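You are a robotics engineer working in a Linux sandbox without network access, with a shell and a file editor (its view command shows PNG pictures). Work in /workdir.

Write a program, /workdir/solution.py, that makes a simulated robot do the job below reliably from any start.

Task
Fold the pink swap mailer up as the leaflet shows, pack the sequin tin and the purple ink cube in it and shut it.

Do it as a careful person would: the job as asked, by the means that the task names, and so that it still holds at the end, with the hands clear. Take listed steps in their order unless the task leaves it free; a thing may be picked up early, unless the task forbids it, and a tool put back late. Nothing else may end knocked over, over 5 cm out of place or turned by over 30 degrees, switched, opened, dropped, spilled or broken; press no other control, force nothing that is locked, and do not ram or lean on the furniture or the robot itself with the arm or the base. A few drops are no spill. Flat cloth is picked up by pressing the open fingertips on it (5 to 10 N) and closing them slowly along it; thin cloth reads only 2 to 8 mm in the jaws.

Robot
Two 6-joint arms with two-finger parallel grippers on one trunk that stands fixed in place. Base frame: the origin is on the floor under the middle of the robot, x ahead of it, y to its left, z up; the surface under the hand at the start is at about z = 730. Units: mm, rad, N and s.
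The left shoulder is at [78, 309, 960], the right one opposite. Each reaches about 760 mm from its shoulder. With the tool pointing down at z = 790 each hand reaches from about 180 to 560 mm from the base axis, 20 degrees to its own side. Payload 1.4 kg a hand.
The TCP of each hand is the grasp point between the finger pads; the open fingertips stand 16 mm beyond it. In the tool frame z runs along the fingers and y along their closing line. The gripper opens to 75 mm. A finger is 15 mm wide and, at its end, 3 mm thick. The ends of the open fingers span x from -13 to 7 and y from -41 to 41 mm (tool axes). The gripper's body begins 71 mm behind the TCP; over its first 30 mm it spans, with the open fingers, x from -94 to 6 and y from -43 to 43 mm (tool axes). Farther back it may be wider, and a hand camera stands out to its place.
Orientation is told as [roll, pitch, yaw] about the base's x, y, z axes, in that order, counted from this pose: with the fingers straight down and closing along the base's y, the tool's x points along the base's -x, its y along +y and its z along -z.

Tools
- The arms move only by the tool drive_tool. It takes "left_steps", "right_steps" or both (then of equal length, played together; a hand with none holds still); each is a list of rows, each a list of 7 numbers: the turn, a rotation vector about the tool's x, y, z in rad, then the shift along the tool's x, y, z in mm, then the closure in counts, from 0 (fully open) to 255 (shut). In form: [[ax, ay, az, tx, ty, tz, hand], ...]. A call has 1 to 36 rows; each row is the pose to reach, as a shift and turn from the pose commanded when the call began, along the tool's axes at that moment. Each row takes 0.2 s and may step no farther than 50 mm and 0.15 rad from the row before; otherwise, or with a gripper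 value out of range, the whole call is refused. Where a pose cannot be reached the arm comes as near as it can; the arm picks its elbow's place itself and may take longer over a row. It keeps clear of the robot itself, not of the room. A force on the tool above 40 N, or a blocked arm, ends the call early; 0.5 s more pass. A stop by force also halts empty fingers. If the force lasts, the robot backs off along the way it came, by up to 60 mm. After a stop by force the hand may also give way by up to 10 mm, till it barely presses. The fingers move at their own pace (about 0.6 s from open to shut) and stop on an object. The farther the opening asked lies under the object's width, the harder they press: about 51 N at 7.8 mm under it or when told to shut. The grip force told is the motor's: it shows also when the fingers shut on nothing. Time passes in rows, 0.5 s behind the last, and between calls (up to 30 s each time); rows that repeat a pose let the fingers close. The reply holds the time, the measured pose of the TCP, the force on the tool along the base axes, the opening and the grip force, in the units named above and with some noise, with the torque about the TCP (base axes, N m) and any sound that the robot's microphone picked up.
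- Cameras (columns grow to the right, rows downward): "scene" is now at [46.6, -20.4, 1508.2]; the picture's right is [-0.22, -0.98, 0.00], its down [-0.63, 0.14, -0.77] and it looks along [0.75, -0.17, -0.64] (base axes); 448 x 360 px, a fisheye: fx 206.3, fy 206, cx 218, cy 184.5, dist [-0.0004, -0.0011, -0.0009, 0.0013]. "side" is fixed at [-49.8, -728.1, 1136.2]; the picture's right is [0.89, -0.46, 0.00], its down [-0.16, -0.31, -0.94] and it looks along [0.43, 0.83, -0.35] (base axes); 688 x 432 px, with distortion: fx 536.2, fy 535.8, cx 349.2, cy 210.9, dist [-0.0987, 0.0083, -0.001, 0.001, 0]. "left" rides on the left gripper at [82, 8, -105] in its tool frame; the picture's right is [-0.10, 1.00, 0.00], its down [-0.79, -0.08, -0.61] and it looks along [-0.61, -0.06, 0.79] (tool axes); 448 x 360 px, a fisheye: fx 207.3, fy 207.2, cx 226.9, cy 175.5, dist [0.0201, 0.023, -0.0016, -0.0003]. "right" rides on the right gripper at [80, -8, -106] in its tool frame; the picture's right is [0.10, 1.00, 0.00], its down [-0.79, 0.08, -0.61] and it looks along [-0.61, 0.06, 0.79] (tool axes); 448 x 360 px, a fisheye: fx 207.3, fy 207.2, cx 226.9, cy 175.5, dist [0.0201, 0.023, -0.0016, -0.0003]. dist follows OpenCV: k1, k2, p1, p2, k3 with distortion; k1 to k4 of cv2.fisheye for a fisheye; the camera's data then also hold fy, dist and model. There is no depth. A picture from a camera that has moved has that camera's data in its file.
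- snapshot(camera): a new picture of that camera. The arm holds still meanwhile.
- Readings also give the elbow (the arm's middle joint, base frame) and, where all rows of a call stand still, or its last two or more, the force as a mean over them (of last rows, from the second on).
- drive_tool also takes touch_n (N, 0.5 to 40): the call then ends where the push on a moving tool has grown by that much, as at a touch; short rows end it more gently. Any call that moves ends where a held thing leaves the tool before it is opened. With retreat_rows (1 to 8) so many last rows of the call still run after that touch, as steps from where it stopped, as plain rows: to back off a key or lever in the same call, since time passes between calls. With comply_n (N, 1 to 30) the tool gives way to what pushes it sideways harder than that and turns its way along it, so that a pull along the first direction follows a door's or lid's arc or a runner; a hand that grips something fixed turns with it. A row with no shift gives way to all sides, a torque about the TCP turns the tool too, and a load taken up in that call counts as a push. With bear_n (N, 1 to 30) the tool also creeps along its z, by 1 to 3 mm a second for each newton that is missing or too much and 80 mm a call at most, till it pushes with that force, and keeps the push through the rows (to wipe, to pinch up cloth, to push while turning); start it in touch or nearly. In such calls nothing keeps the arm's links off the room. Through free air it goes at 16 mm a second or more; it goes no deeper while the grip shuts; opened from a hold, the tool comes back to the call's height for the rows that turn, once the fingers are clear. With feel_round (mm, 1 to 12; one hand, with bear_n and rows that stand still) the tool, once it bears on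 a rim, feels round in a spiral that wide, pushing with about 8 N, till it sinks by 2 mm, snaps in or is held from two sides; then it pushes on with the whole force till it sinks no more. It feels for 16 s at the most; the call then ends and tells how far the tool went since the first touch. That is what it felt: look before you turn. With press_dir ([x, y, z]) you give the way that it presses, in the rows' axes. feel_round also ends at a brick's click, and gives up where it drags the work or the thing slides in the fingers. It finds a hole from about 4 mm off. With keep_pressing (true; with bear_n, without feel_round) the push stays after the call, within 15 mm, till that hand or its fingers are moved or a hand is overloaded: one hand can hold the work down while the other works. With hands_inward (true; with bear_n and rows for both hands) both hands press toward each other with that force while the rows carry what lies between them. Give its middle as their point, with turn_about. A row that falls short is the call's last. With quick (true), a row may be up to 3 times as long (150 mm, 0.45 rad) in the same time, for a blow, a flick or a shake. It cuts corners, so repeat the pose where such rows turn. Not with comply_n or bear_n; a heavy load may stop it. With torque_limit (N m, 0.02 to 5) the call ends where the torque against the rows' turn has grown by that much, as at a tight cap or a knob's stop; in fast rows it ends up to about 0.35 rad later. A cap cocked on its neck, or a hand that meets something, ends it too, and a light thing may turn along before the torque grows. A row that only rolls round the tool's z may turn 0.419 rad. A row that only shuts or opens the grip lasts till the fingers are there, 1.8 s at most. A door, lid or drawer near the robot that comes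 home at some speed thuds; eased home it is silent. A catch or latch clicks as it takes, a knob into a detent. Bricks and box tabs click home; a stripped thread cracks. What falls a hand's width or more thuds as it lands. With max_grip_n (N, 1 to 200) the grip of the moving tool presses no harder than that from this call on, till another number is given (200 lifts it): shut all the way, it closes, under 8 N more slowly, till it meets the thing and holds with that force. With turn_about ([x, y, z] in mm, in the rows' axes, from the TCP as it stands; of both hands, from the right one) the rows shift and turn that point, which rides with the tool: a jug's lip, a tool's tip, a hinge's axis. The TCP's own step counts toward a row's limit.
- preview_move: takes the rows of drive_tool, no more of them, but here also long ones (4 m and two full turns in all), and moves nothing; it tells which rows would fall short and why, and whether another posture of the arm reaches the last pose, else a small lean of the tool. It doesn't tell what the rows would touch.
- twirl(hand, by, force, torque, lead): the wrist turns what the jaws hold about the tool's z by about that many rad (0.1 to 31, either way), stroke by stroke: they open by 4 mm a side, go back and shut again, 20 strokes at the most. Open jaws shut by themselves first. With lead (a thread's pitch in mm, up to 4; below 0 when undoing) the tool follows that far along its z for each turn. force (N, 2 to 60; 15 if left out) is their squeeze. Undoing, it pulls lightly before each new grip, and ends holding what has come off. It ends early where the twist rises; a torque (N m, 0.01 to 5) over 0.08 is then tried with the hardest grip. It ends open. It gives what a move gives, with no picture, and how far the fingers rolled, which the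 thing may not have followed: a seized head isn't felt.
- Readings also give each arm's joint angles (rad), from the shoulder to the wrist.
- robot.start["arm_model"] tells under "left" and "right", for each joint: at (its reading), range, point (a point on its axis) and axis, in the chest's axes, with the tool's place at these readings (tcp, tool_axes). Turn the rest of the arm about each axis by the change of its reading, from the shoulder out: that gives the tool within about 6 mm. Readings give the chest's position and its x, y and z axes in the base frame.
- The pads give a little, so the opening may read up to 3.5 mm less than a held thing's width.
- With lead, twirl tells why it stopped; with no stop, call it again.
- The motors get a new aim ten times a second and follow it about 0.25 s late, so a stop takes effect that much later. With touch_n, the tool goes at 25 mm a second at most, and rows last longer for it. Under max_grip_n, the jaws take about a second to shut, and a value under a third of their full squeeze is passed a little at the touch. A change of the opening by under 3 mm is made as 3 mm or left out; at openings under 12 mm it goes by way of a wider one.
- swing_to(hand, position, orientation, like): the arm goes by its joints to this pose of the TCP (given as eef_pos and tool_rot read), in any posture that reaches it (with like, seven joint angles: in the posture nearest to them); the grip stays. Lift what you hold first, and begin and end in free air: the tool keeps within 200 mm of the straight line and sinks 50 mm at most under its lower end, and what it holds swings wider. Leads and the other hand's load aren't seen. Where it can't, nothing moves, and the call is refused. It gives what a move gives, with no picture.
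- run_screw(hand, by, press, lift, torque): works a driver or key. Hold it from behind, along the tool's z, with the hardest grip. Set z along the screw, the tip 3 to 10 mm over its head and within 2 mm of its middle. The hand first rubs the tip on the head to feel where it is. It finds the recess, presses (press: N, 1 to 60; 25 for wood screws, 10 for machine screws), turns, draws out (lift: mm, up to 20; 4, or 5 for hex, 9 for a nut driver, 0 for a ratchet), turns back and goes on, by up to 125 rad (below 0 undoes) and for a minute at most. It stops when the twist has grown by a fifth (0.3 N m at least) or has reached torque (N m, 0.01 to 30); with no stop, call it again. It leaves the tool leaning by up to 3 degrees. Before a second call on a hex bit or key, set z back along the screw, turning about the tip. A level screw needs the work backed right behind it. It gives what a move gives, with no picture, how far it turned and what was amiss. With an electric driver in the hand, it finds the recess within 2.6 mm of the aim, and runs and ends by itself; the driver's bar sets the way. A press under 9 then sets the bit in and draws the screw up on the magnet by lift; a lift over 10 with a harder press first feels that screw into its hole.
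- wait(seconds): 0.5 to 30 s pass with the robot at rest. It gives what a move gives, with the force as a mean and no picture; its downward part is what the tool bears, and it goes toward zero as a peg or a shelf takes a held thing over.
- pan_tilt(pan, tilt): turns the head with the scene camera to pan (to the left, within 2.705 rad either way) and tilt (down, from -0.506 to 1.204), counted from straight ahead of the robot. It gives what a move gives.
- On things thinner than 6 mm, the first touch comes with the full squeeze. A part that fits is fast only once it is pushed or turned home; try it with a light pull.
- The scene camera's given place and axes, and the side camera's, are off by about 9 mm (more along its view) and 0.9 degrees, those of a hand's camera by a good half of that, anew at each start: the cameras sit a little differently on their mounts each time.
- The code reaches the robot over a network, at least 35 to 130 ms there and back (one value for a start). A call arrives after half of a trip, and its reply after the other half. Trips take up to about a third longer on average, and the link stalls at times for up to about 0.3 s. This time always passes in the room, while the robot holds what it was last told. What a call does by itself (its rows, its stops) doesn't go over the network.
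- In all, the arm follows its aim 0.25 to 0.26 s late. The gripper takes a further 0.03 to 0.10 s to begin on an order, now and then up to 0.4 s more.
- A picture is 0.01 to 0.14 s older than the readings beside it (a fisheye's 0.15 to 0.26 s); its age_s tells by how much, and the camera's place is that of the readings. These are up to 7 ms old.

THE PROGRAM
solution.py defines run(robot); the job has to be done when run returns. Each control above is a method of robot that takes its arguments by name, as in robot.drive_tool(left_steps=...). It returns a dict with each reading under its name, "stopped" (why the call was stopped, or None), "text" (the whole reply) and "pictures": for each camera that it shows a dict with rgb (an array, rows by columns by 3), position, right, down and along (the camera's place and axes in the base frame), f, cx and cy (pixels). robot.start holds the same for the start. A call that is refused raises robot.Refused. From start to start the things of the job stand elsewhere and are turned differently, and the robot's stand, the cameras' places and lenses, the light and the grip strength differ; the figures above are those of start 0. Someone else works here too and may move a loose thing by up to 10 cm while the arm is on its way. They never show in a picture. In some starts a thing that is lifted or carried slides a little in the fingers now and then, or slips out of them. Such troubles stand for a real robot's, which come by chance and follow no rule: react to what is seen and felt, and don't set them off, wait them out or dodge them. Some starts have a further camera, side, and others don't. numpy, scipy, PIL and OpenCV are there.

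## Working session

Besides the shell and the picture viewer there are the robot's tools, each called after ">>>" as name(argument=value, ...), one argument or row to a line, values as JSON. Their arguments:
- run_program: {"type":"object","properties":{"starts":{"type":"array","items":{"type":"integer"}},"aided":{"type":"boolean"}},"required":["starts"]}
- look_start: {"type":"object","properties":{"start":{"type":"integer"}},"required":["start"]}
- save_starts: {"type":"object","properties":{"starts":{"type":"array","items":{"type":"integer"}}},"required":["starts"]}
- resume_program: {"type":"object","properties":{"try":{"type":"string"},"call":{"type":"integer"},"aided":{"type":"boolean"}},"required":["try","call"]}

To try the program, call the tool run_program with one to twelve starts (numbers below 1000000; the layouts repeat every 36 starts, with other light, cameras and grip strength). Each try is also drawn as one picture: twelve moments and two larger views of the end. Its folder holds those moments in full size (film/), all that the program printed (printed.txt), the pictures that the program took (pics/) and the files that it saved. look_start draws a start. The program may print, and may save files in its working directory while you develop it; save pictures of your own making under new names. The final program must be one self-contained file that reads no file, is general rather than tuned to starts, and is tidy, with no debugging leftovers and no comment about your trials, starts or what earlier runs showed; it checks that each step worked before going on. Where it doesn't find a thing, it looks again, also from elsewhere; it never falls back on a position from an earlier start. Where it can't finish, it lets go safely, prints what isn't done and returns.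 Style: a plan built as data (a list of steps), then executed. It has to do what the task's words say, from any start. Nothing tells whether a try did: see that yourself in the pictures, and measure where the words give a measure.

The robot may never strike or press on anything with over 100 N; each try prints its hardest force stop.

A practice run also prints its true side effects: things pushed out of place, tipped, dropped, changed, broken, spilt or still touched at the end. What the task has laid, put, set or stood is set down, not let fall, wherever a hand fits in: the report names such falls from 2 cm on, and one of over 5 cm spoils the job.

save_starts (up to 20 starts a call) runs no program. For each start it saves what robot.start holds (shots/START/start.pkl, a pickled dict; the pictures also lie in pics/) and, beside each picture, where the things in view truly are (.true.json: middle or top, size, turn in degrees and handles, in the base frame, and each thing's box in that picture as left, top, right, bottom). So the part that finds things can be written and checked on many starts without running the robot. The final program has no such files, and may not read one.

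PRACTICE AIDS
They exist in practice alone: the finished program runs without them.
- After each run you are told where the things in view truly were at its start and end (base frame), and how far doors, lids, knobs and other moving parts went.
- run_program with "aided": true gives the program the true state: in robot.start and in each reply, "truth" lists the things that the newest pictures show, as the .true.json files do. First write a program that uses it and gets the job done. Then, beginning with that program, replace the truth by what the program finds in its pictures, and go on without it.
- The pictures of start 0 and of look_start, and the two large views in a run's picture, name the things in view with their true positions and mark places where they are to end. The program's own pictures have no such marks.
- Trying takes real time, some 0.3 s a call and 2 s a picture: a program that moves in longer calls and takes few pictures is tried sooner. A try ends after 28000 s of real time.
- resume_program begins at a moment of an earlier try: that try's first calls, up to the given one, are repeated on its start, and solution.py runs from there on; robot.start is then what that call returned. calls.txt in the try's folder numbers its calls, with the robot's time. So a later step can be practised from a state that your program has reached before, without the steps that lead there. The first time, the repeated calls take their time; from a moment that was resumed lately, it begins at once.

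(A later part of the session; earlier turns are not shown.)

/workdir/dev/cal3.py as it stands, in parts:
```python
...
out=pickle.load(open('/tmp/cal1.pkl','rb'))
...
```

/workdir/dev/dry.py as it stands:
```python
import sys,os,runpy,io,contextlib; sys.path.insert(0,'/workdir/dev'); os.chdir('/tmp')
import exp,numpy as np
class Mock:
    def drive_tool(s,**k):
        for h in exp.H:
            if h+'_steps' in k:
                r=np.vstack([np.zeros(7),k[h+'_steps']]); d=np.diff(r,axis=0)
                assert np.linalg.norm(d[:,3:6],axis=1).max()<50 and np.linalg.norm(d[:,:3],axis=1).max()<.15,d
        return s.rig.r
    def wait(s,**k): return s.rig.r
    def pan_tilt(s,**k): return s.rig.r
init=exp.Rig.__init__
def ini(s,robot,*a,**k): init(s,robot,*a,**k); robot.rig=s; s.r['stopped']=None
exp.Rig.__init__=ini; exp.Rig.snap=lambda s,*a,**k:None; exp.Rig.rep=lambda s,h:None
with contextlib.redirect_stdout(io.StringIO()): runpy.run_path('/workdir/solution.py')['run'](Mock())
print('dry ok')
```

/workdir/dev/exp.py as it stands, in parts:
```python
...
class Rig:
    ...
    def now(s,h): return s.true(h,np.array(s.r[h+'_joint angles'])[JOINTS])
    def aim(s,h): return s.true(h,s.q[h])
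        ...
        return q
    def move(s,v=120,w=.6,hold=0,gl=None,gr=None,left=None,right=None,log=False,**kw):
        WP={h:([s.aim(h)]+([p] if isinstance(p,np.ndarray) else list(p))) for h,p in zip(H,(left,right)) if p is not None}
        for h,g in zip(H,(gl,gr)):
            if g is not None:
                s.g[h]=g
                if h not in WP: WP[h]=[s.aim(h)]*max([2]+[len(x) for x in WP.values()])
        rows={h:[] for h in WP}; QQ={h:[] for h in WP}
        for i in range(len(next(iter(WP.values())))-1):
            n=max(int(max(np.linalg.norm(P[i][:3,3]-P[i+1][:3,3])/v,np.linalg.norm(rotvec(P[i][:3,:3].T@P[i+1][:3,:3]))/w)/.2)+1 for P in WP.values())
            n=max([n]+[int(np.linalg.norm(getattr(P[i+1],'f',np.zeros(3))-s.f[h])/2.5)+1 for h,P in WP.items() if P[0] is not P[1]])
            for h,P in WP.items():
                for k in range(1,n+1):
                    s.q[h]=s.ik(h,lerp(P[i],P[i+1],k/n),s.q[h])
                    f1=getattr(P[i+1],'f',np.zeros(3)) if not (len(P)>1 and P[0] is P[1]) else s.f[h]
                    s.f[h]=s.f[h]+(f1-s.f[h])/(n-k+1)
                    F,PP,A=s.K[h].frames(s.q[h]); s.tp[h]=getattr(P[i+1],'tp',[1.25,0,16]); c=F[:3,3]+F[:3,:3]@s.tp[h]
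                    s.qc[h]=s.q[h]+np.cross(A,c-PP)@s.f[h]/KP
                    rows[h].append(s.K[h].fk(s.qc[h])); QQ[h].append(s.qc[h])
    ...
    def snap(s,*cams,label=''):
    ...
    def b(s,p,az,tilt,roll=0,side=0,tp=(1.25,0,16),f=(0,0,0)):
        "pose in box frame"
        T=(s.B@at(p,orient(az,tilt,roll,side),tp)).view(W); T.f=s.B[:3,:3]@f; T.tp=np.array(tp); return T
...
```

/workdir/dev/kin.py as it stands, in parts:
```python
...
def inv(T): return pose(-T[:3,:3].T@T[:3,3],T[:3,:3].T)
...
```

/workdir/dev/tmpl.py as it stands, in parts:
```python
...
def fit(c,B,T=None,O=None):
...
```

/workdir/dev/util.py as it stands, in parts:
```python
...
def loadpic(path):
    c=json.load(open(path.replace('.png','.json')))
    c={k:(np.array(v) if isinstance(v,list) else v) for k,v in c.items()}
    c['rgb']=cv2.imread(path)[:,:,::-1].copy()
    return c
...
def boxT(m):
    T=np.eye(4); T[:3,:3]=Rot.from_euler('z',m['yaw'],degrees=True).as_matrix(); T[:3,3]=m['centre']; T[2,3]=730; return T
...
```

>>> resume_program(
  try="027_start8",
  call=43,
  aided=true,
)

```text
start 8: the program ran to its end; ended at 148 s after 49 calls; force stops 0; side effects: swap box is still touched; picture: runs/028_start8/film.png
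truly, at the start (base frame, mm): pink swap mailer middle [347.0, 42.0, 731.0], turned -96.0 degrees; sequin tin middle [397.0, -184.0, 739.0], turned -117.0 degrees; pink swap mailer inside top [351.0, 42.0, 732.0], turned -96.0 degrees; purple ink cube middle [545.0, 195.0, 739.0], turned 31.0 degrees; pink swap mailer right inner wall middle [331.0, -114.0, 731.0], turned to -0.0 degrees (shut 90.0, open 0.0); pink swap mailer right wall top middle [334.0, -88.0, 731.0], turned to -0.0 degrees (shut 90.0, open 0.0); pink swap mailer right outer wall middle [336.0, -62.0, 731.0], turned to -0.0 degrees (shut 90.0, open 0.0); pink swap mailer left inner wall middle [363.0, 198.0, 731.0], turned to -0.0 degrees (shut 90.0, open 0.0); pink swap mailer left wall top middle [360.0, 173.0, 731.0], turned to -0.0 degrees (shut 90.0, open 0.0); pink swap mailer right front ear middle [264.0, -50.0, 731.0], turned to -0.0 degrees (shut 90.0, open 0.0); pink swap mailer left outer wall middle [357.0, 147.0, 731.0], turned to -0.0 degrees (shut 90.0, open 0.0); pink swap mailer left front ear middle [284.0, 149.0, 731.0], turned to -0.0 degrees (shut 90.0, open 0.0); pink swap mailer right back ear middle [410.0, -65.0, 731.0], turned to 0.0 degrees (shut 90.0, open 0.0); pink swap mailer left back ear middle [430.0, 134.0, 731.0], turned to 0.0 degrees (shut 90.0, open 0.0); pink swap mailer front wall middle [273.0, 50.0, 731.0], turned to 0.0 degrees (shut 90.0, open 0.0); pink swap mailer right lid wing middle [488.0, -63.0, 731.0], turned to 0.0 degrees (shut 90.0, open 0.0)
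truly, at the end (base frame, mm): pink swap mailer middle [387.0, -16.0, 731.0], turned -20.0 degrees; sequin tin middle [561.0, -282.0, 739.0], turned -117.0 degrees; pink swap mailer inside top [388.0, -13.0, 732.0], turned -20.0 degrees; purple ink cube middle [499.0, 342.0, 739.0], turned 42.0 degrees; pink swap mailer front wall middle [362.0, -87.0, 731.0], turned to -0.0 degrees (shut 90.0, open 0.0); pink swap mailer back wall middle [412.0, 54.0, 731.0], turned to 0.0 degrees (shut 90.0, open 0.0); pink swap mailer right front ear middle [457.0, -119.0, 731.0], turned to 0.2 degrees (shut 90.0, open 0.0); pink swap mailer right back ear middle [506.0, 19.0, 731.0], turned to 0.0 degrees (shut 90.0, open 0.0); pink swap mailer right outer wall middle [486.0, -52.0, 731.0], turned to 0.0 degrees (shut 90.0, open 0.0); pink swap mailer lid middle [437.0, 124.0, 731.0], turned to 0.0 degrees (shut 90.0, open 0.0); pink swap mailer right wall top middle [511.0, -60.0, 731.0], turned to -0.1 degrees (shut 90.0, open 0.0); pink swap mailer right lid wing middle [522.0, 95.0, 731.0], turned to 0.0 degrees (shut 90.0, open 0.0); pink swap mailer left back ear middle [317.0, 86.0, 731.0], turned to 0.1 degrees (shut 90.0, open 0.0); pink swap mailer left front ear middle [268.0, -52.0, 731.0], turned to 0.0 degrees (shut 90.0, open 0.0); pink swap mailer left outer wall middle [288.0, 19.0, 731.0], turned to 0.0 degrees (shut 90.0, open 0.0); pink swap mailer right inner wall middle [535.0, -69.0, 731.0], turned to 0.1 degrees (shut 90.0, open 0.0)
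truly, parts that move: pink swap mailer right inner wall turns from 90 (shut) to 0 (open) degrees: -0 at the start, -0 to 0.1 on the way, 0.1 at the end; pink swap mailer right wall top turns from 90 (shut) to 0 (open) degrees: -0 at the start, -0.1 to -0 on the way, -0.1 at the end; pink swap mailer right outer wall turns from 90 (shut) to 0 (open) degrees: -0 at the start, -0 to -0 on the way, 0 at the end; pink swap mailer left inner wall turns from 90 (shut) to 0 (open) degrees: -0 at the start, -0 to -0 on the way, 0 at the end; pink swap mailer left wall top turns from 90 (shut) to 0 (open) degrees: -0 at the start, -0 to -0 on the way, 0 at the end; pink swap mailer right front ear turns from 90 (shut) to 0 (open) degrees: -0 at the start, -0 to 0.2 on the way, 0.2 at the end; pink swap mailer left outer wall turns from 90 (shut) to 0 (open) degrees: -0 at the start, -0 to -0 on the way, 0 at the end; pink swap mailer left front ear turns from 90 (shut) to 0 (open) degrees: -0 at the start, -0 to -0 on the way, 0 at the end
v [ 1.2  1.9 -1. ] [ 0.5  0.  -0.5] F [ 0.4 -3.8  2. ] gap 37.5
  r aim [ 25.  -99.    0.1] dev [ 9.3 34.7  9. ] [ 7.  -1.5  0.7] F [ 0.3  0.3 -0.9] gap 37.0
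51 rock ([386.0, -16.0, 731.0], -20.0, 0) 
  r aim [ 25.  -99.    6.8] dev [ 3.9 18.6 18.6] [ 4.3 -2.5  2.1] F [ 0.5  0.3 -2.2] gap 37.0
53 lean ([386.0, -16.0, 731.0], -20.0, 0) 
  r aim [ 25.  -88.    5.8] dev [-0.9 -1.4 -0. ] [0.  0.2 0.1] F [-1.2 -0.4  0. ] gap 37.0
55 under ([386.0, -16.0, 731.0], -20.0, 0) 
  r aim [ 25.  -99.    0.1] dev [ 1.8  3.7 -0.6] [ 1.1 -0.3 -0. ] F [-0.8 -5.   2.1] gap 37.2
  r aim [ 25.  -99.    0.1] dev [1.9 4.7 0.3] [1.  0.5 0.1] F [ 1.3 -3.2  1. ] gap 37.2
60 rock ([386.0, -16.0, 731.0], -20.0, 0) 
  r aim [ 25.  -99.    6.8] dev [ 4.7 17.3 18.5] [ 4.4 -2.4  2.1] F [ 0.2 -0.5  0. ] gap 37.0
62 lean ([386.0, -16.0, 731.0], -20.0, 0) FW=1
  r aim [ 25.  -88.    5.8] dev [ 1.  -1.3  0.1] [ 0.4 -0.2  0.1] F [ 0.4 -0.3  0.6] gap 37.0
64 under ([387.0, -16.0, 731.0], -20.0, 0) FW=1
  r aim [ 25.  -99.    0.1] dev [-0.1  1.9 -0.3] [ 0.8  0.  -0.4] F [-0.4 -4.6  1.6] gap 37.5
  r aim [ 25.  -99.    4.1] dev [ 9.1 35.5  9.7] [ 7.2 -1.4  0.6] F [ 0.2  0.2 -0.2] gap 37.0
69 rock ([387.0, -16.0, 731.0], -20.0, 0) 
  r aim [ 25.  -99.   10.8] dev [ 4.6 18.9 19.2] [ 4.2 -2.4  2.1] F [0.2 0.7 1.7] gap 37.0
71 lean ([387.0, -16.0, 731.0], -20.0, 0) 
  r aim [ 25.  -88.    5.8] dev [ 0.1 -0.2  1.3] [ 0.1 -0.1 -0.1] F [ 0.1 -0.1 -0.8] gap 37.0
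73 under ([387.0, -16.0, 731.0], -20.0, 0) 
  r aim [ 25.  -99.    0.1] dev [ 1.1  3.6 -0.8] [ 1.  -0.2 -0. ] F [-0.2 -5.   1.9] gap 37.5
  r aim [ 25.  -99.    4.1] dev [ 1.4  3.5 -1.7] [ 0.7 -0.1 -0. ] F [ 1.2 -4.  -0.3] gap 37.5
78 rock ([387.0, -16.0, 731.0], -20.0, 0) FW=2
  r aim [ 25.  -99.   10.8] dev [ 5.3 14.2 13.4] [ 3.2 -1.5  1.4] F [-0.5  0.2  0.8] gap 37.0
80 lean ([387.0, -16.0, 731.0], -20.0, 0) 
  r aim [ 25.  -88.    5.8] dev [-0.1  0.   1.3] [ 0.3 -0.1 -0. ] F [-0.5 -0.5  0. ] gap 37.0
82 under ([387.0, -16.0, 731.0], -20.0, 0) 
  r aim [ 25.  -99.    0.1] dev [-0.1  2.4 -0.7] [ 0.8  0.2 -0.5] F [-0.6 -5.2  2.5] gap 37.5
  r aim [ 25.  -99.    2.1] dev [10.8 47.7 14.3] [10.  -2.1  0.7] F [ 1.2 -0.3 -0.2] gap 37.0
87 rock ([387.0, -16.0, 731.0], -20.0, 0) 
  r aim [ 25.  -99.    8.8] dev [ 5.5 22.8 23.9] [ 5.4 -3.2  2.9] F [-0.1  0.6 -0.5] gap 37.0
89 lean ([387.0, -16.0, 731.0], -20.0, 0) 
  r aim [ 25.  -88.    5.8] dev [-0.2 -1.1 -0.4] [ 0.3  0.1 -0. ] F [ 0.4 -0.1  1. ] gap 37.0
91 under ([387.0, -16.0, 731.0], -20.0, 0)
```

```bash
cd /workdir && grep CK runs/028_start8/printed.txt; cat > solution.py <<'E'
import sys; sys.path.insert(0,'/workdir/dev')
from exp import *
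def run(robot):
    R=Rig(robot,8,('028_start8','front')); rng=np.random.default_rng(1); log=open('/workdir/dev/study.txt','w',1)
    X=30
    def look():
        if not hasattr(robot,'start'): return 0
        r=robot.snapshot(camera='right'); R.n+=1; T={t['name']:t for t in r['truth']}; R.B=boxT(T['pink swap mailer']); return T['pink swap mailer front wall']['now']
    def P(y,z,f=(0,0,0),t=3): return R.b([X,y,z+2.4*max(0,np.sin(np.radians(t)))],90,t,-90,0,tp=(1.25,-18.4,16),f=f)
    def dev(): return (inv(R.B)@(R.now('right')-R.aim('right'))@[1.25,-18.4,16,1])[1:3]
    R.move(right=[P(-105,0),P(-105,0,(0,0,-3))],v=30); look(); print(R.n,dev())
    for N in (2,3,4,5,6,7):
        R.move(right=[P(-99,0,(0,N,-2.5))],v=30); look(); print(R.n,N,dev())
    R.move(right=[P(-99,0,(0,0,-2)),P(-105,12)])
    for i in range(70):
        N=rng.uniform(2,6.5); t=rng.uniform(-10,9); v=rng.choice([15,40,100]); T=rng.uniform(0,2); dn=rng.uniform(1.5,5); dt=rng.choice([-.5,0,.3])
        def A(a):
            c,s=np.cos(np.radians(a)),np.sin(np.radians(a)); return P(-51-48*c,48*s,(0,N*c+T*s,-N*s+T*c),t+dt*a)
        R.move(right=[P(-105,12,t=t),P(-105,0,t=t),P(-105,0,(0,0,-dn),t),P(-99,0,(0,N,-dn),t),P(-99,0,(0,N,-1.5),t)],v=60); d0=dev()
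        R.move(right=[A(8),A(16),A(24)],v=v); d1=dev(); a=look()
        print(np.round([N,t,v,T,dn,dt,*d0,*d1,a],1).tolist(),file=log)
        R.move(right=[P(-100,20),P(-112,22),P(-100,30,t=15),P(-88,15,t=15),P(-88,2,(0,0,-3),t=15),P(-88,15,t=15)])
E
python3 dev/dry.py 2>&1 | sort | awk '{print $1,$2,$3,$4,$5}' | uniq -c | head
```

```text
CK front 47
      1 NEAR line 20 [ 0.
      1 NEAR line 20 [ 1.
      1 NEAR line 20 [ 3.
      1 NEAR line 20 [ 4.
      1 NEAR line 20 [ 9.
      1 NEAR line 20 [ -0.
      1 NEAR line 20 [ 10.
      1 NEAR line 20 [ 11.
      1 dry ok   
```

```bash
cd /workdir && sed -i 's/t=rng.uniform(-10,9)/t=rng.uniform(-7,8)/; s/rng.choice(\[-.5,0,.3\])/rng.choice([-.3,0,.3]) if t>0 else 0/' solution.py && python3 dev/dry.py 2>&1 | head -5
```

```text
Traceback (most recent call last):
  File "/workdir/dev/dry.py", line 15, in <module>
    with contextlib.redirect_stdout(io.StringIO()): runpy.run_path('/workdir/solution.py')['run'](Mock())
                                                    ~~~~~~~~~~~~~~~~~~~~~~~~~~~~~~~~~~~~~~~~~~~~~^^^^^^^^
  File "/workdir/solution.py", line 22, in run
```

>>> resume_program(
  try="028_start8",
  call=47,
  aided=true,
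)

```text
start 8: the program crashed; ended at 281 s after 127 calls; force stops 0; side effects: swap box is still touched; picture: runs/029_start8/film.png
truly, at the start (base frame, mm): pink swap mailer middle [347.0, 42.0, 731.0], turned -96.0 degrees; sequin tin middle [397.0, -184.0, 739.0], turned -117.0 degrees; pink swap mailer inside top [351.0, 42.0, 732.0], turned -96.0 degrees; purple ink cube middle [545.0, 195.0, 739.0], turned 31.0 degrees; pink swap mailer right inner wall middle [331.0, -114.0, 731.0], turned to -0.0 degrees (shut 90.0, open 0.0); pink swap mailer right wall top middle [334.0, -88.0, 731.0], turned to -0.0 degrees (shut 90.0, open 0.0); pink swap mailer right outer wall middle [336.0, -62.0, 731.0], turned to -0.0 degrees (shut 90.0, open 0.0); pink swap mailer left inner wall middle [363.0, 198.0, 731.0], turned to -0.0 degrees (shut 90.0, open 0.0); pink swap mailer left wall top middle [360.0, 173.0, 731.0], turned to -0.0 degrees (shut 90.0, open 0.0); pink swap mailer right front ear middle [264.0, -50.0, 731.0], turned to -0.0 degrees (shut 90.0, open 0.0); pink swap mailer left outer wall middle [357.0, 147.0, 731.0], turned to -0.0 degrees (shut 90.0, open 0.0); pink swap mailer left front ear middle [284.0, 149.0, 731.0], turned to -0.0 degrees (shut 90.0, open 0.0); pink swap mailer right back ear middle [410.0, -65.0, 731.0], turned to 0.0 degrees (shut 90.0, open 0.0); pink swap mailer left back ear middle [430.0, 134.0, 731.0], turned to 0.0 degrees (shut 90.0, open 0.0); pink swap mailer front wall middle [273.0, 50.0, 731.0], turned to 0.0 degrees (shut 90.0, open 0.0); pink swap mailer right lid wing middle [488.0, -63.0, 731.0], turned to 0.0 degrees (shut 90.0, open 0.0)
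truly, at the end (base frame, mm): pink swap mailer middle [388.0, -16.0, 731.0], turned -20.0 degrees; sequin tin middle [561.0, -282.0, 739.0], turned -117.0 degrees; pink swap mailer inside top [390.0, -13.0, 732.0], turned -20.0 degrees; purple ink cube middle [499.0, 342.0, 739.0], turned 42.0 degrees; pink swap mailer back wall middle [413.0, 54.0, 731.0], turned to 0.0 degrees (shut 90.0, open 0.0); pink swap mailer front wall middle [363.0, -87.0, 731.0], turned to 0.2 degrees (shut 90.0, open 0.0); pink swap mailer right front ear middle [458.0, -119.0, 731.0], turned to 0.0 degrees (shut 90.0, open 0.0); pink swap mailer right back ear middle [507.0, 19.0, 731.0], turned to 0.1 degrees (shut 90.0, open 0.0); pink swap mailer right outer wall middle [487.0, -52.0, 731.0], turned to 0.0 degrees (shut 90.0, open 0.0); pink swap mailer lid middle [438.0, 124.0, 731.0], turned to -0.0 degrees (shut 90.0, open 0.0); pink swap mailer right wall top middle [512.0, -60.0, 731.0], turned to -0.1 degrees (shut 90.0, open 0.0); pink swap mailer right lid wing middle [524.0, 96.0, 731.0], turned to 0.0 degrees (shut 90.0, open 0.0); pink swap mailer left back ear middle [318.0, 86.0, 731.0], turned to 0.1 degrees (shut 90.0, open 0.0); pink swap mailer left outer wall middle [289.0, 19.0, 731.0], turned to 0.0 degrees (shut 90.0, open 0.0); pink swap mailer right inner wall middle [536.0, -69.0, 731.0], turned to 0.1 degrees (shut 90.0, open 0.0); pink swap mailer left front ear middle [269.0, -52.0, 731.0], turned to 0.0 degrees (shut 90.0, open 0.0)
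truly, parts that move: pink swap mailer right inner wall turns from 90 (shut) to 0 (open) degrees: -0 at the start, -0 to 0.1 on the way, 0.1 at the end; pink swap mailer right wall top turns from 90 (shut) to 0 (open) degrees: -0 at the start, -0.1 to -0 on the way, -0.1 at the end; pink swap mailer right outer wall turns from 90 (shut) to 0 (open) degrees: -0 at the start, -0 to -0 on the way, 0 at the end; pink swap mailer left inner wall turns from 90 (shut) to 0 (open) degrees: -0 at the start, -0 to -0 on the way, -0 at the end; pink swap mailer left wall top turns from 90 (shut) to 0 (open) degrees: -0 at the start, -0 to -0 on the way, 0 at the end; pink swap mailer right front ear turns from 90 (shut) to 0 (open) degrees: -0 at the start, -0 to -0 on the way, 0 at the end; pink swap mailer left outer wall turns from 90 (shut) to 0 (open) degrees: -0 at the start, -0 to -0 on the way, 0 at the end; pink swap mailer left front ear turns from 90 (shut) to 0 (open) degrees: -0 at the start, -0 to -0 on the way, 0 at the end
49 [ 0.25 -0.87]
51 2 [ 0.12 -0.87]
53 3 [ 3.2  -0.62]
55 4 [ 3.81 -0.55]
57 5 [ 4.33 -0.22]
59 6 [ 4.33 -0.22]
61 7 [5.28 0.04]
Traceback (most recent call last):
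  File "solution.py", line 22, in run
    R.move(right=[P(-100,20),P(-112,22),P(-100,30,t=15),P(-88,15,t=15),P(-88,2,(0,0,-3),t=15),P(-88,15,t=15)])
    ~~~~~~^^^^^^^^^^^^^^^^^^^^^^^^^^^^^^^^^^^^^^^^^^^^^^^^^^^^^^^^^^^^^^^^^^^^^^^^^^^^^^^^^^^^^^^^^^^^^^^^^^^^
  File "/workdir/dev/exp.py", line 65, in move
    s.r=s.robot.drive_tool(**a,**kw); s.n+=1
        ~~~~~~~~~~~~~~~~~~^^^^^^^^^^
Refused: row 1 steps farther than a row can; nothing moved
```

```bash
cd /workdir && python3 - <<'E'
import sys; sys.path.insert(0,'/workdir/dev')
from exp import *
from tmpl import fit
D=np.array([eval(l) for l in open('dev/study.txt')]); print(len(D),'N t v T dn dt d0y d0z d1y d1z a'); print(D[D[:,-1]>5]); print(np.sort(D[D[:,-1]<=5][:,-1]))
R=Rig(None,8,('028_start8','front')); run=sorted(glob.glob('runs/*'))[-1]
for f in sorted(glob.glob(run+'/pics/*right.png'))[:8]:
    c=loadpic(f); T,a,e=fit(c,R.B,R.now('right')@R.M['right']); print(f[-14:],(inv(R.B)@T@inv(R.M['right'])@[1.25,-18.6,16,1])[:3],round(a,2),round(e,2))
E
```

```text
28 N t v T dn dt d0y d0z d1y d1z a
[]
[ 0.   0.  -0.  -0.   0.   0.   0.  -0.   0.   0.  -0.  -0.   0.   0.   0.  -0.   0.   0.1  0.1  0.2  0.2  0.3  0.5  0.5  0.7  0.8  0.9  1.1]
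/064_right.png [  29.39 -103.51   14.34] 0.21 0.03
/066_right.png [  26.52 -105.2    -0.2 ] 0.18 0.03
/068_right.png [  28.46 -101.1     0.7 ] 0.17 0.12
/070_right.png [ 28.62 -98.38  -1.12] 0.15 0.05
/072_right.png [ 28.48 -98.28  -0.35] 0.15 0.03
/075_right.png [ 28.81 -98.16  -0.7 ] 0.15 0.03
/077_right.png [ 28.72 -98.11  -0.16] 0.15 0.04
/079_right.png [ 28.73 -98.    -1.42] 0.15 0.06
```

```bash
cd /workdir && cat > solution.py <<'E'
import sys; sys.path.insert(0,'/workdir/dev')
from exp import *
def run(robot):
    R=Rig(robot,8,('028_start8','front')); rng=np.random.default_rng(1)
    X=30
    def look():
        if not hasattr(robot,'start'): return 0
        r=robot.snapshot(camera='right'); R.n+=1; T={t['name']:t for t in r['truth']}; R.B=boxT(T['pink swap mailer']); return T['pink swap mailer front wall']['now']
    def P(y,z,f=(0,0,0),t=3): return R.b([X,y,z+2.4*max(0,np.sin(np.radians(t)))],90,t,-90,0,tp=(1.25,-18.4,16),f=f)
    def dev(): return (inv(R.B)@R.now('right')@[1.25,-18.4,16,1])[1:3]
    for N,T,S in ((5,0,[10]),(5,1,[10]),(5,1,[15]),(5,1,[20]),(7,1,[20]),(5,2,[20]),(7,2,[20]),(5,1.5,[15,30]),(5,1.5,[15,30,45,60]),(7,1.5,[15,30,45,60]),(5,1.5,[25,50,70]),(7,2,[25,50,70]),(7,2,[35,70])):
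        t=3
        def A(a):
            c,s=np.cos(np.radians(a)),np.sin(np.radians(a)); return P(-51-48*c,48*s,(0,N*c+T*s,-N*s+T*c),t)
        R.move(right=[P(-105,12,t=t),P(-105,0,t=t),P(-105,0,(0,0,-3),t),P(-99,0,(0,N,-3),t),P(-99,0,(0,N,-1),t)],v=60)
        R.move(right=[A(a) for a in S],v=240,df=9); d1=dev(); F=R.B[:3,:3].T@R.r['right_force']; a=look()
        R.move(right=[P(-85,40),P(-112,40)]); b=look()
        print(R.n,N,T,S,d1,F,a,b)
        if b>5: break
        R.move(right=[P(-88,15,t=15),P(-88,2,(0,0,-3),t=15),P(-88,15,t=15)])
E
sed -i 's/log=False,\*\*kw/log=False,df=2.5,**kw/; s|-s.f\[h\])/2.5)|-s.f[h])/df)|' dev/exp.py; python3 dev/dry.py
```

```text
dry ok
```

>>> resume_program(
  try="028_start8",
  call=47,
  aided=true,
)

```text
start 8: the program ran to its end; ended at 172 s after 78 calls; force stops 0; side effects: swap box is still touched; picture: runs/030_start8/film.png
truly, at the start (base frame, mm): pink swap mailer middle [347.0, 42.0, 731.0], turned -96.0 degrees; sequin tin middle [397.0, -184.0, 739.0], turned -117.0 degrees; pink swap mailer inside top [351.0, 42.0, 732.0], turned -96.0 degrees; purple ink cube middle [545.0, 195.0, 739.0], turned 31.0 degrees; pink swap mailer right inner wall middle [331.0, -114.0, 731.0], turned to -0.0 degrees (shut 90.0, open 0.0); pink swap mailer right wall top middle [334.0, -88.0, 731.0], turned to -0.0 degrees (shut 90.0, open 0.0); pink swap mailer right outer wall middle [336.0, -62.0, 731.0], turned to -0.0 degrees (shut 90.0, open 0.0); pink swap mailer left inner wall middle [363.0, 198.0, 731.0], turned to -0.0 degrees (shut 90.0, open 0.0); pink swap mailer left wall top middle [360.0, 173.0, 731.0], turned to -0.0 degrees (shut 90.0, open 0.0); pink swap mailer right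 front ear middle [264.0, -50.0, 731.0], turned to -0.0 degrees (shut 90.0, open 0.0); pink swap mailer left outer wall middle [357.0, 147.0, 731.0], turned to -0.0 degrees (shut 90.0, open 0.0); pink swap mailer left front ear middle [284.0, 149.0, 731.0], turned to -0.0 degrees (shut 90.0, open 0.0); pink swap mailer right back ear middle [410.0, -65.0, 731.0], turned to 0.0 degrees (shut 90.0, open 0.0); pink swap mailer left back ear middle [430.0, 134.0, 731.0], turned to 0.0 degrees (shut 90.0, open 0.0); pink swap mailer front wall middle [273.0, 50.0, 731.0], turned to 0.0 degrees (shut 90.0, open 0.0); pink swap mailer right lid wing middle [488.0, -63.0, 731.0], turned to 0.0 degrees (shut 90.0, open 0.0)
truly, at the end (base frame, mm): pink swap mailer middle [388.0, -16.0, 731.0], turned -19.0 degrees; sequin tin middle [561.0, -282.0, 739.0], turned -117.0 degrees; pink swap mailer inside top [389.0, -12.0, 732.0], turned -19.0 degrees; purple ink cube middle [499.0, 342.0, 739.0], turned 42.0 degrees; pink swap mailer back wall middle [413.0, 55.0, 731.0], turned to 0.0 degrees (shut 90.0, open 0.0); pink swap mailer front wall middle [363.0, -86.0, 731.0], turned to -0.0 degrees (shut 90.0, open 0.0); pink swap mailer right front ear middle [458.0, -118.0, 731.0], turned to 0.0 degrees (shut 90.0, open 0.0); pink swap mailer right back ear middle [507.0, 20.0, 731.0], turned to 0.1 degrees (shut 90.0, open 0.0); pink swap mailer right outer wall middle [487.0, -51.0, 731.0], turned to 0.0 degrees (shut 90.0, open 0.0); pink swap mailer lid middle [437.0, 125.0, 731.0], turned to -0.0 degrees (shut 90.0, open 0.0); pink swap mailer right wall top middle [512.0, -59.0, 731.0], turned to -0.1 degrees (shut 90.0, open 0.0); pink swap mailer right lid wing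 middle [523.0, 97.0, 731.0], turned to 0.0 degrees (shut 90.0, open 0.0); pink swap mailer left back ear middle [317.0, 87.0, 731.0], turned to 0.1 degrees (shut 90.0, open 0.0); pink swap mailer left front ear middle [269.0, -52.0, 731.0], turned to 0.0 degrees (shut 90.0, open 0.0); pink swap mailer left outer wall middle [289.0, 19.0, 731.0], turned to 0.0 degrees (shut 90.0, open 0.0); pink swap mailer right inner wall middle [536.0, -68.0, 731.0], turned to 0.1 degrees (shut 90.0, open 0.0)
truly, parts that move: pink swap mailer right inner wall turns from 90 (shut) to 0 (open) degrees: -0 at the start, -0 to 0.1 on the way, 0.1 at the end; pink swap mailer right wall top turns from 90 (shut) to 0 (open) degrees: -0 at the start, -0.1 to -0 on the way, -0.1 at the end; pink swap mailer right outer wall turns from 90 (shut) to 0 (open) degrees: -0 at the start, -0 to -0 on the way, 0 at the end; pink swap mailer left inner wall turns from 90 (shut) to 0 (open) degrees: -0 at the start, -0 to -0 on the way, -0 at the end; pink swap mailer left wall top turns from 90 (shut) to 0 (open) degrees: -0 at the start, -0 to -0 on the way, 0 at the end; pink swap mailer right front ear turns from 90 (shut) to 0 (open) degrees: -0 at the start, -0 to -0 on the way, 0 at the end; pink swap mailer left outer wall turns from 90 (shut) to 0 (open) degrees: -0 at the start, -0 to -0 on the way, 0 at the end; pink swap mailer left front ear turns from 90 (shut) to 0 (open) degrees: -0 at the start, -0 to -0 on the way, 0 at the end
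52 5 0 [10] [-94.71   2.66] [-0.24 -4.02 -2.2 ] 2.8 0.6
58 5 1 [10] [-94.36   5.08] [ 0.33 -4.99 -0.9 ] 5.6 0.3
64 5 1 [15] [-94.35   6.59] [-0.83 -3.28 -2.1 ] 7.5 0.1
70 5 1 [20] [-73.99  15.78] [0.9  0.75 0.5 ] 0.1 0.1
76 7 1 [20] [-67.18  17.62] [-0.09  1.14 -0.5 ] 0.1 0.1
82 5 2 [20] [-66.78  21.42] [ 0.07 -0.19 -0.6 ] -0.0 -0.0
88 7 2 [20] [-67.42  15.95] [-0.03  0.95 -0.9 ] 0.1 0.1
94 5 1.5 [15, 30] [-63.82  25.5 ] [ 1.6  1.5 -0.3] 0.0 0.0
100 5 1.5 [15, 30, 45, 60] [-53.64  39.19] [-0.79 -3.23  0.9 ] -0.0 -0.0
106 7 1.5 [15, 30, 45, 60] [-51.86  34.94] [ 0.64 -0.94 -0.5 ] 0.9 0.9
112 5 1.5 [25, 50, 70] [-57.84  36.77] [-0.16 -2.91  0.7 ] -0.0 -0.0
118 7 2 [25, 50, 70] [-56.61  32.62] [ 0.12 -2.5  -1.3 ] 0.1 0.1
124 7 2 [35, 70] [-56.15  34.09] [ 0.93 -1.48 -0.8 ] 0.1 0.1
```

```bash
cd /workdir
cat > solution.py <<'E'
import sys; sys.path.insert(0,'/workdir/dev')
from exp import *
cs=lambda a:(np.cos(np.radians(a)),np.sin(np.radians(a)))
def run(robot):
    R=Rig(robot,8,('027_start8',43))
    L=lambda x,y,z,f=0:R.b([x,y,z],-55,38,f=(0,0,-f))
    Y=-66
    P=lambda x,z,f=(0,0,0),t=2:R.b([x,Y,z],180,t,-90,tp=(1.25,-18.4,16),f=f)
    def A(a,N=4,T=.3):
        c,s=cs(a); return P(78.5+46*c,46*s,(-N*c-T*s,.5,-N*s+T*c))
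    R.move(left=[L(-50,-38,20)],right=[P(130,30)],gr=128)
    R.move(left=[L(-50,-38,3),L(-50,-38,3,20)],v=50)
    for top in (12,20,30,35,40):
        R.move(right=[P(130,12),P(130,0),P(130,0,(0,0,-3)),P(124.5,0,(-4,0,-3))],v=40)
        R.move(right=[A(a) for a in np.linspace(0,top,4)],v=40,log=True)
        R.snap('right')
        R.move(right=[A(top,0,0),P(135,25)],df=9)
        R.snap('right',label='rel')
        if R.ang.get('RFE',0)>7: break
    R.shots=[]
    def G(w,r,off=0,x=106,lean=None):
        c,s=cs(w); return R.b([x,-51-r*c,r*s+1],90,90-w if lean is None else lean,-90,tp=(1.25,off,16))
    R.move(right=[G(20,70,-10,lean=52)],gr=186)
    R.move(right=[G(1.5,53,-10,lean=52),G(2,30,-10,lean=52)],v=30,log=True)
    R.snap('right','left',label='under')
    R.move(right=[G(20,30,lean=52)],gr=255,hold=3,v=20,log=True)
    R.snap('right',label='grip')
    R.move(left=[L(-50,-38,3),L(-30,40,80)])
    R.move(right=[G(w,30) for w in range(40,91,10)],log=True)
    R.snap('right','left')
    R.move(gr=120,hold=2); R.move(right=[G(60,90,lean=10)])
    R.snap('right','left')
E
python3 dev/dry.py
```

```text
dry ok
```

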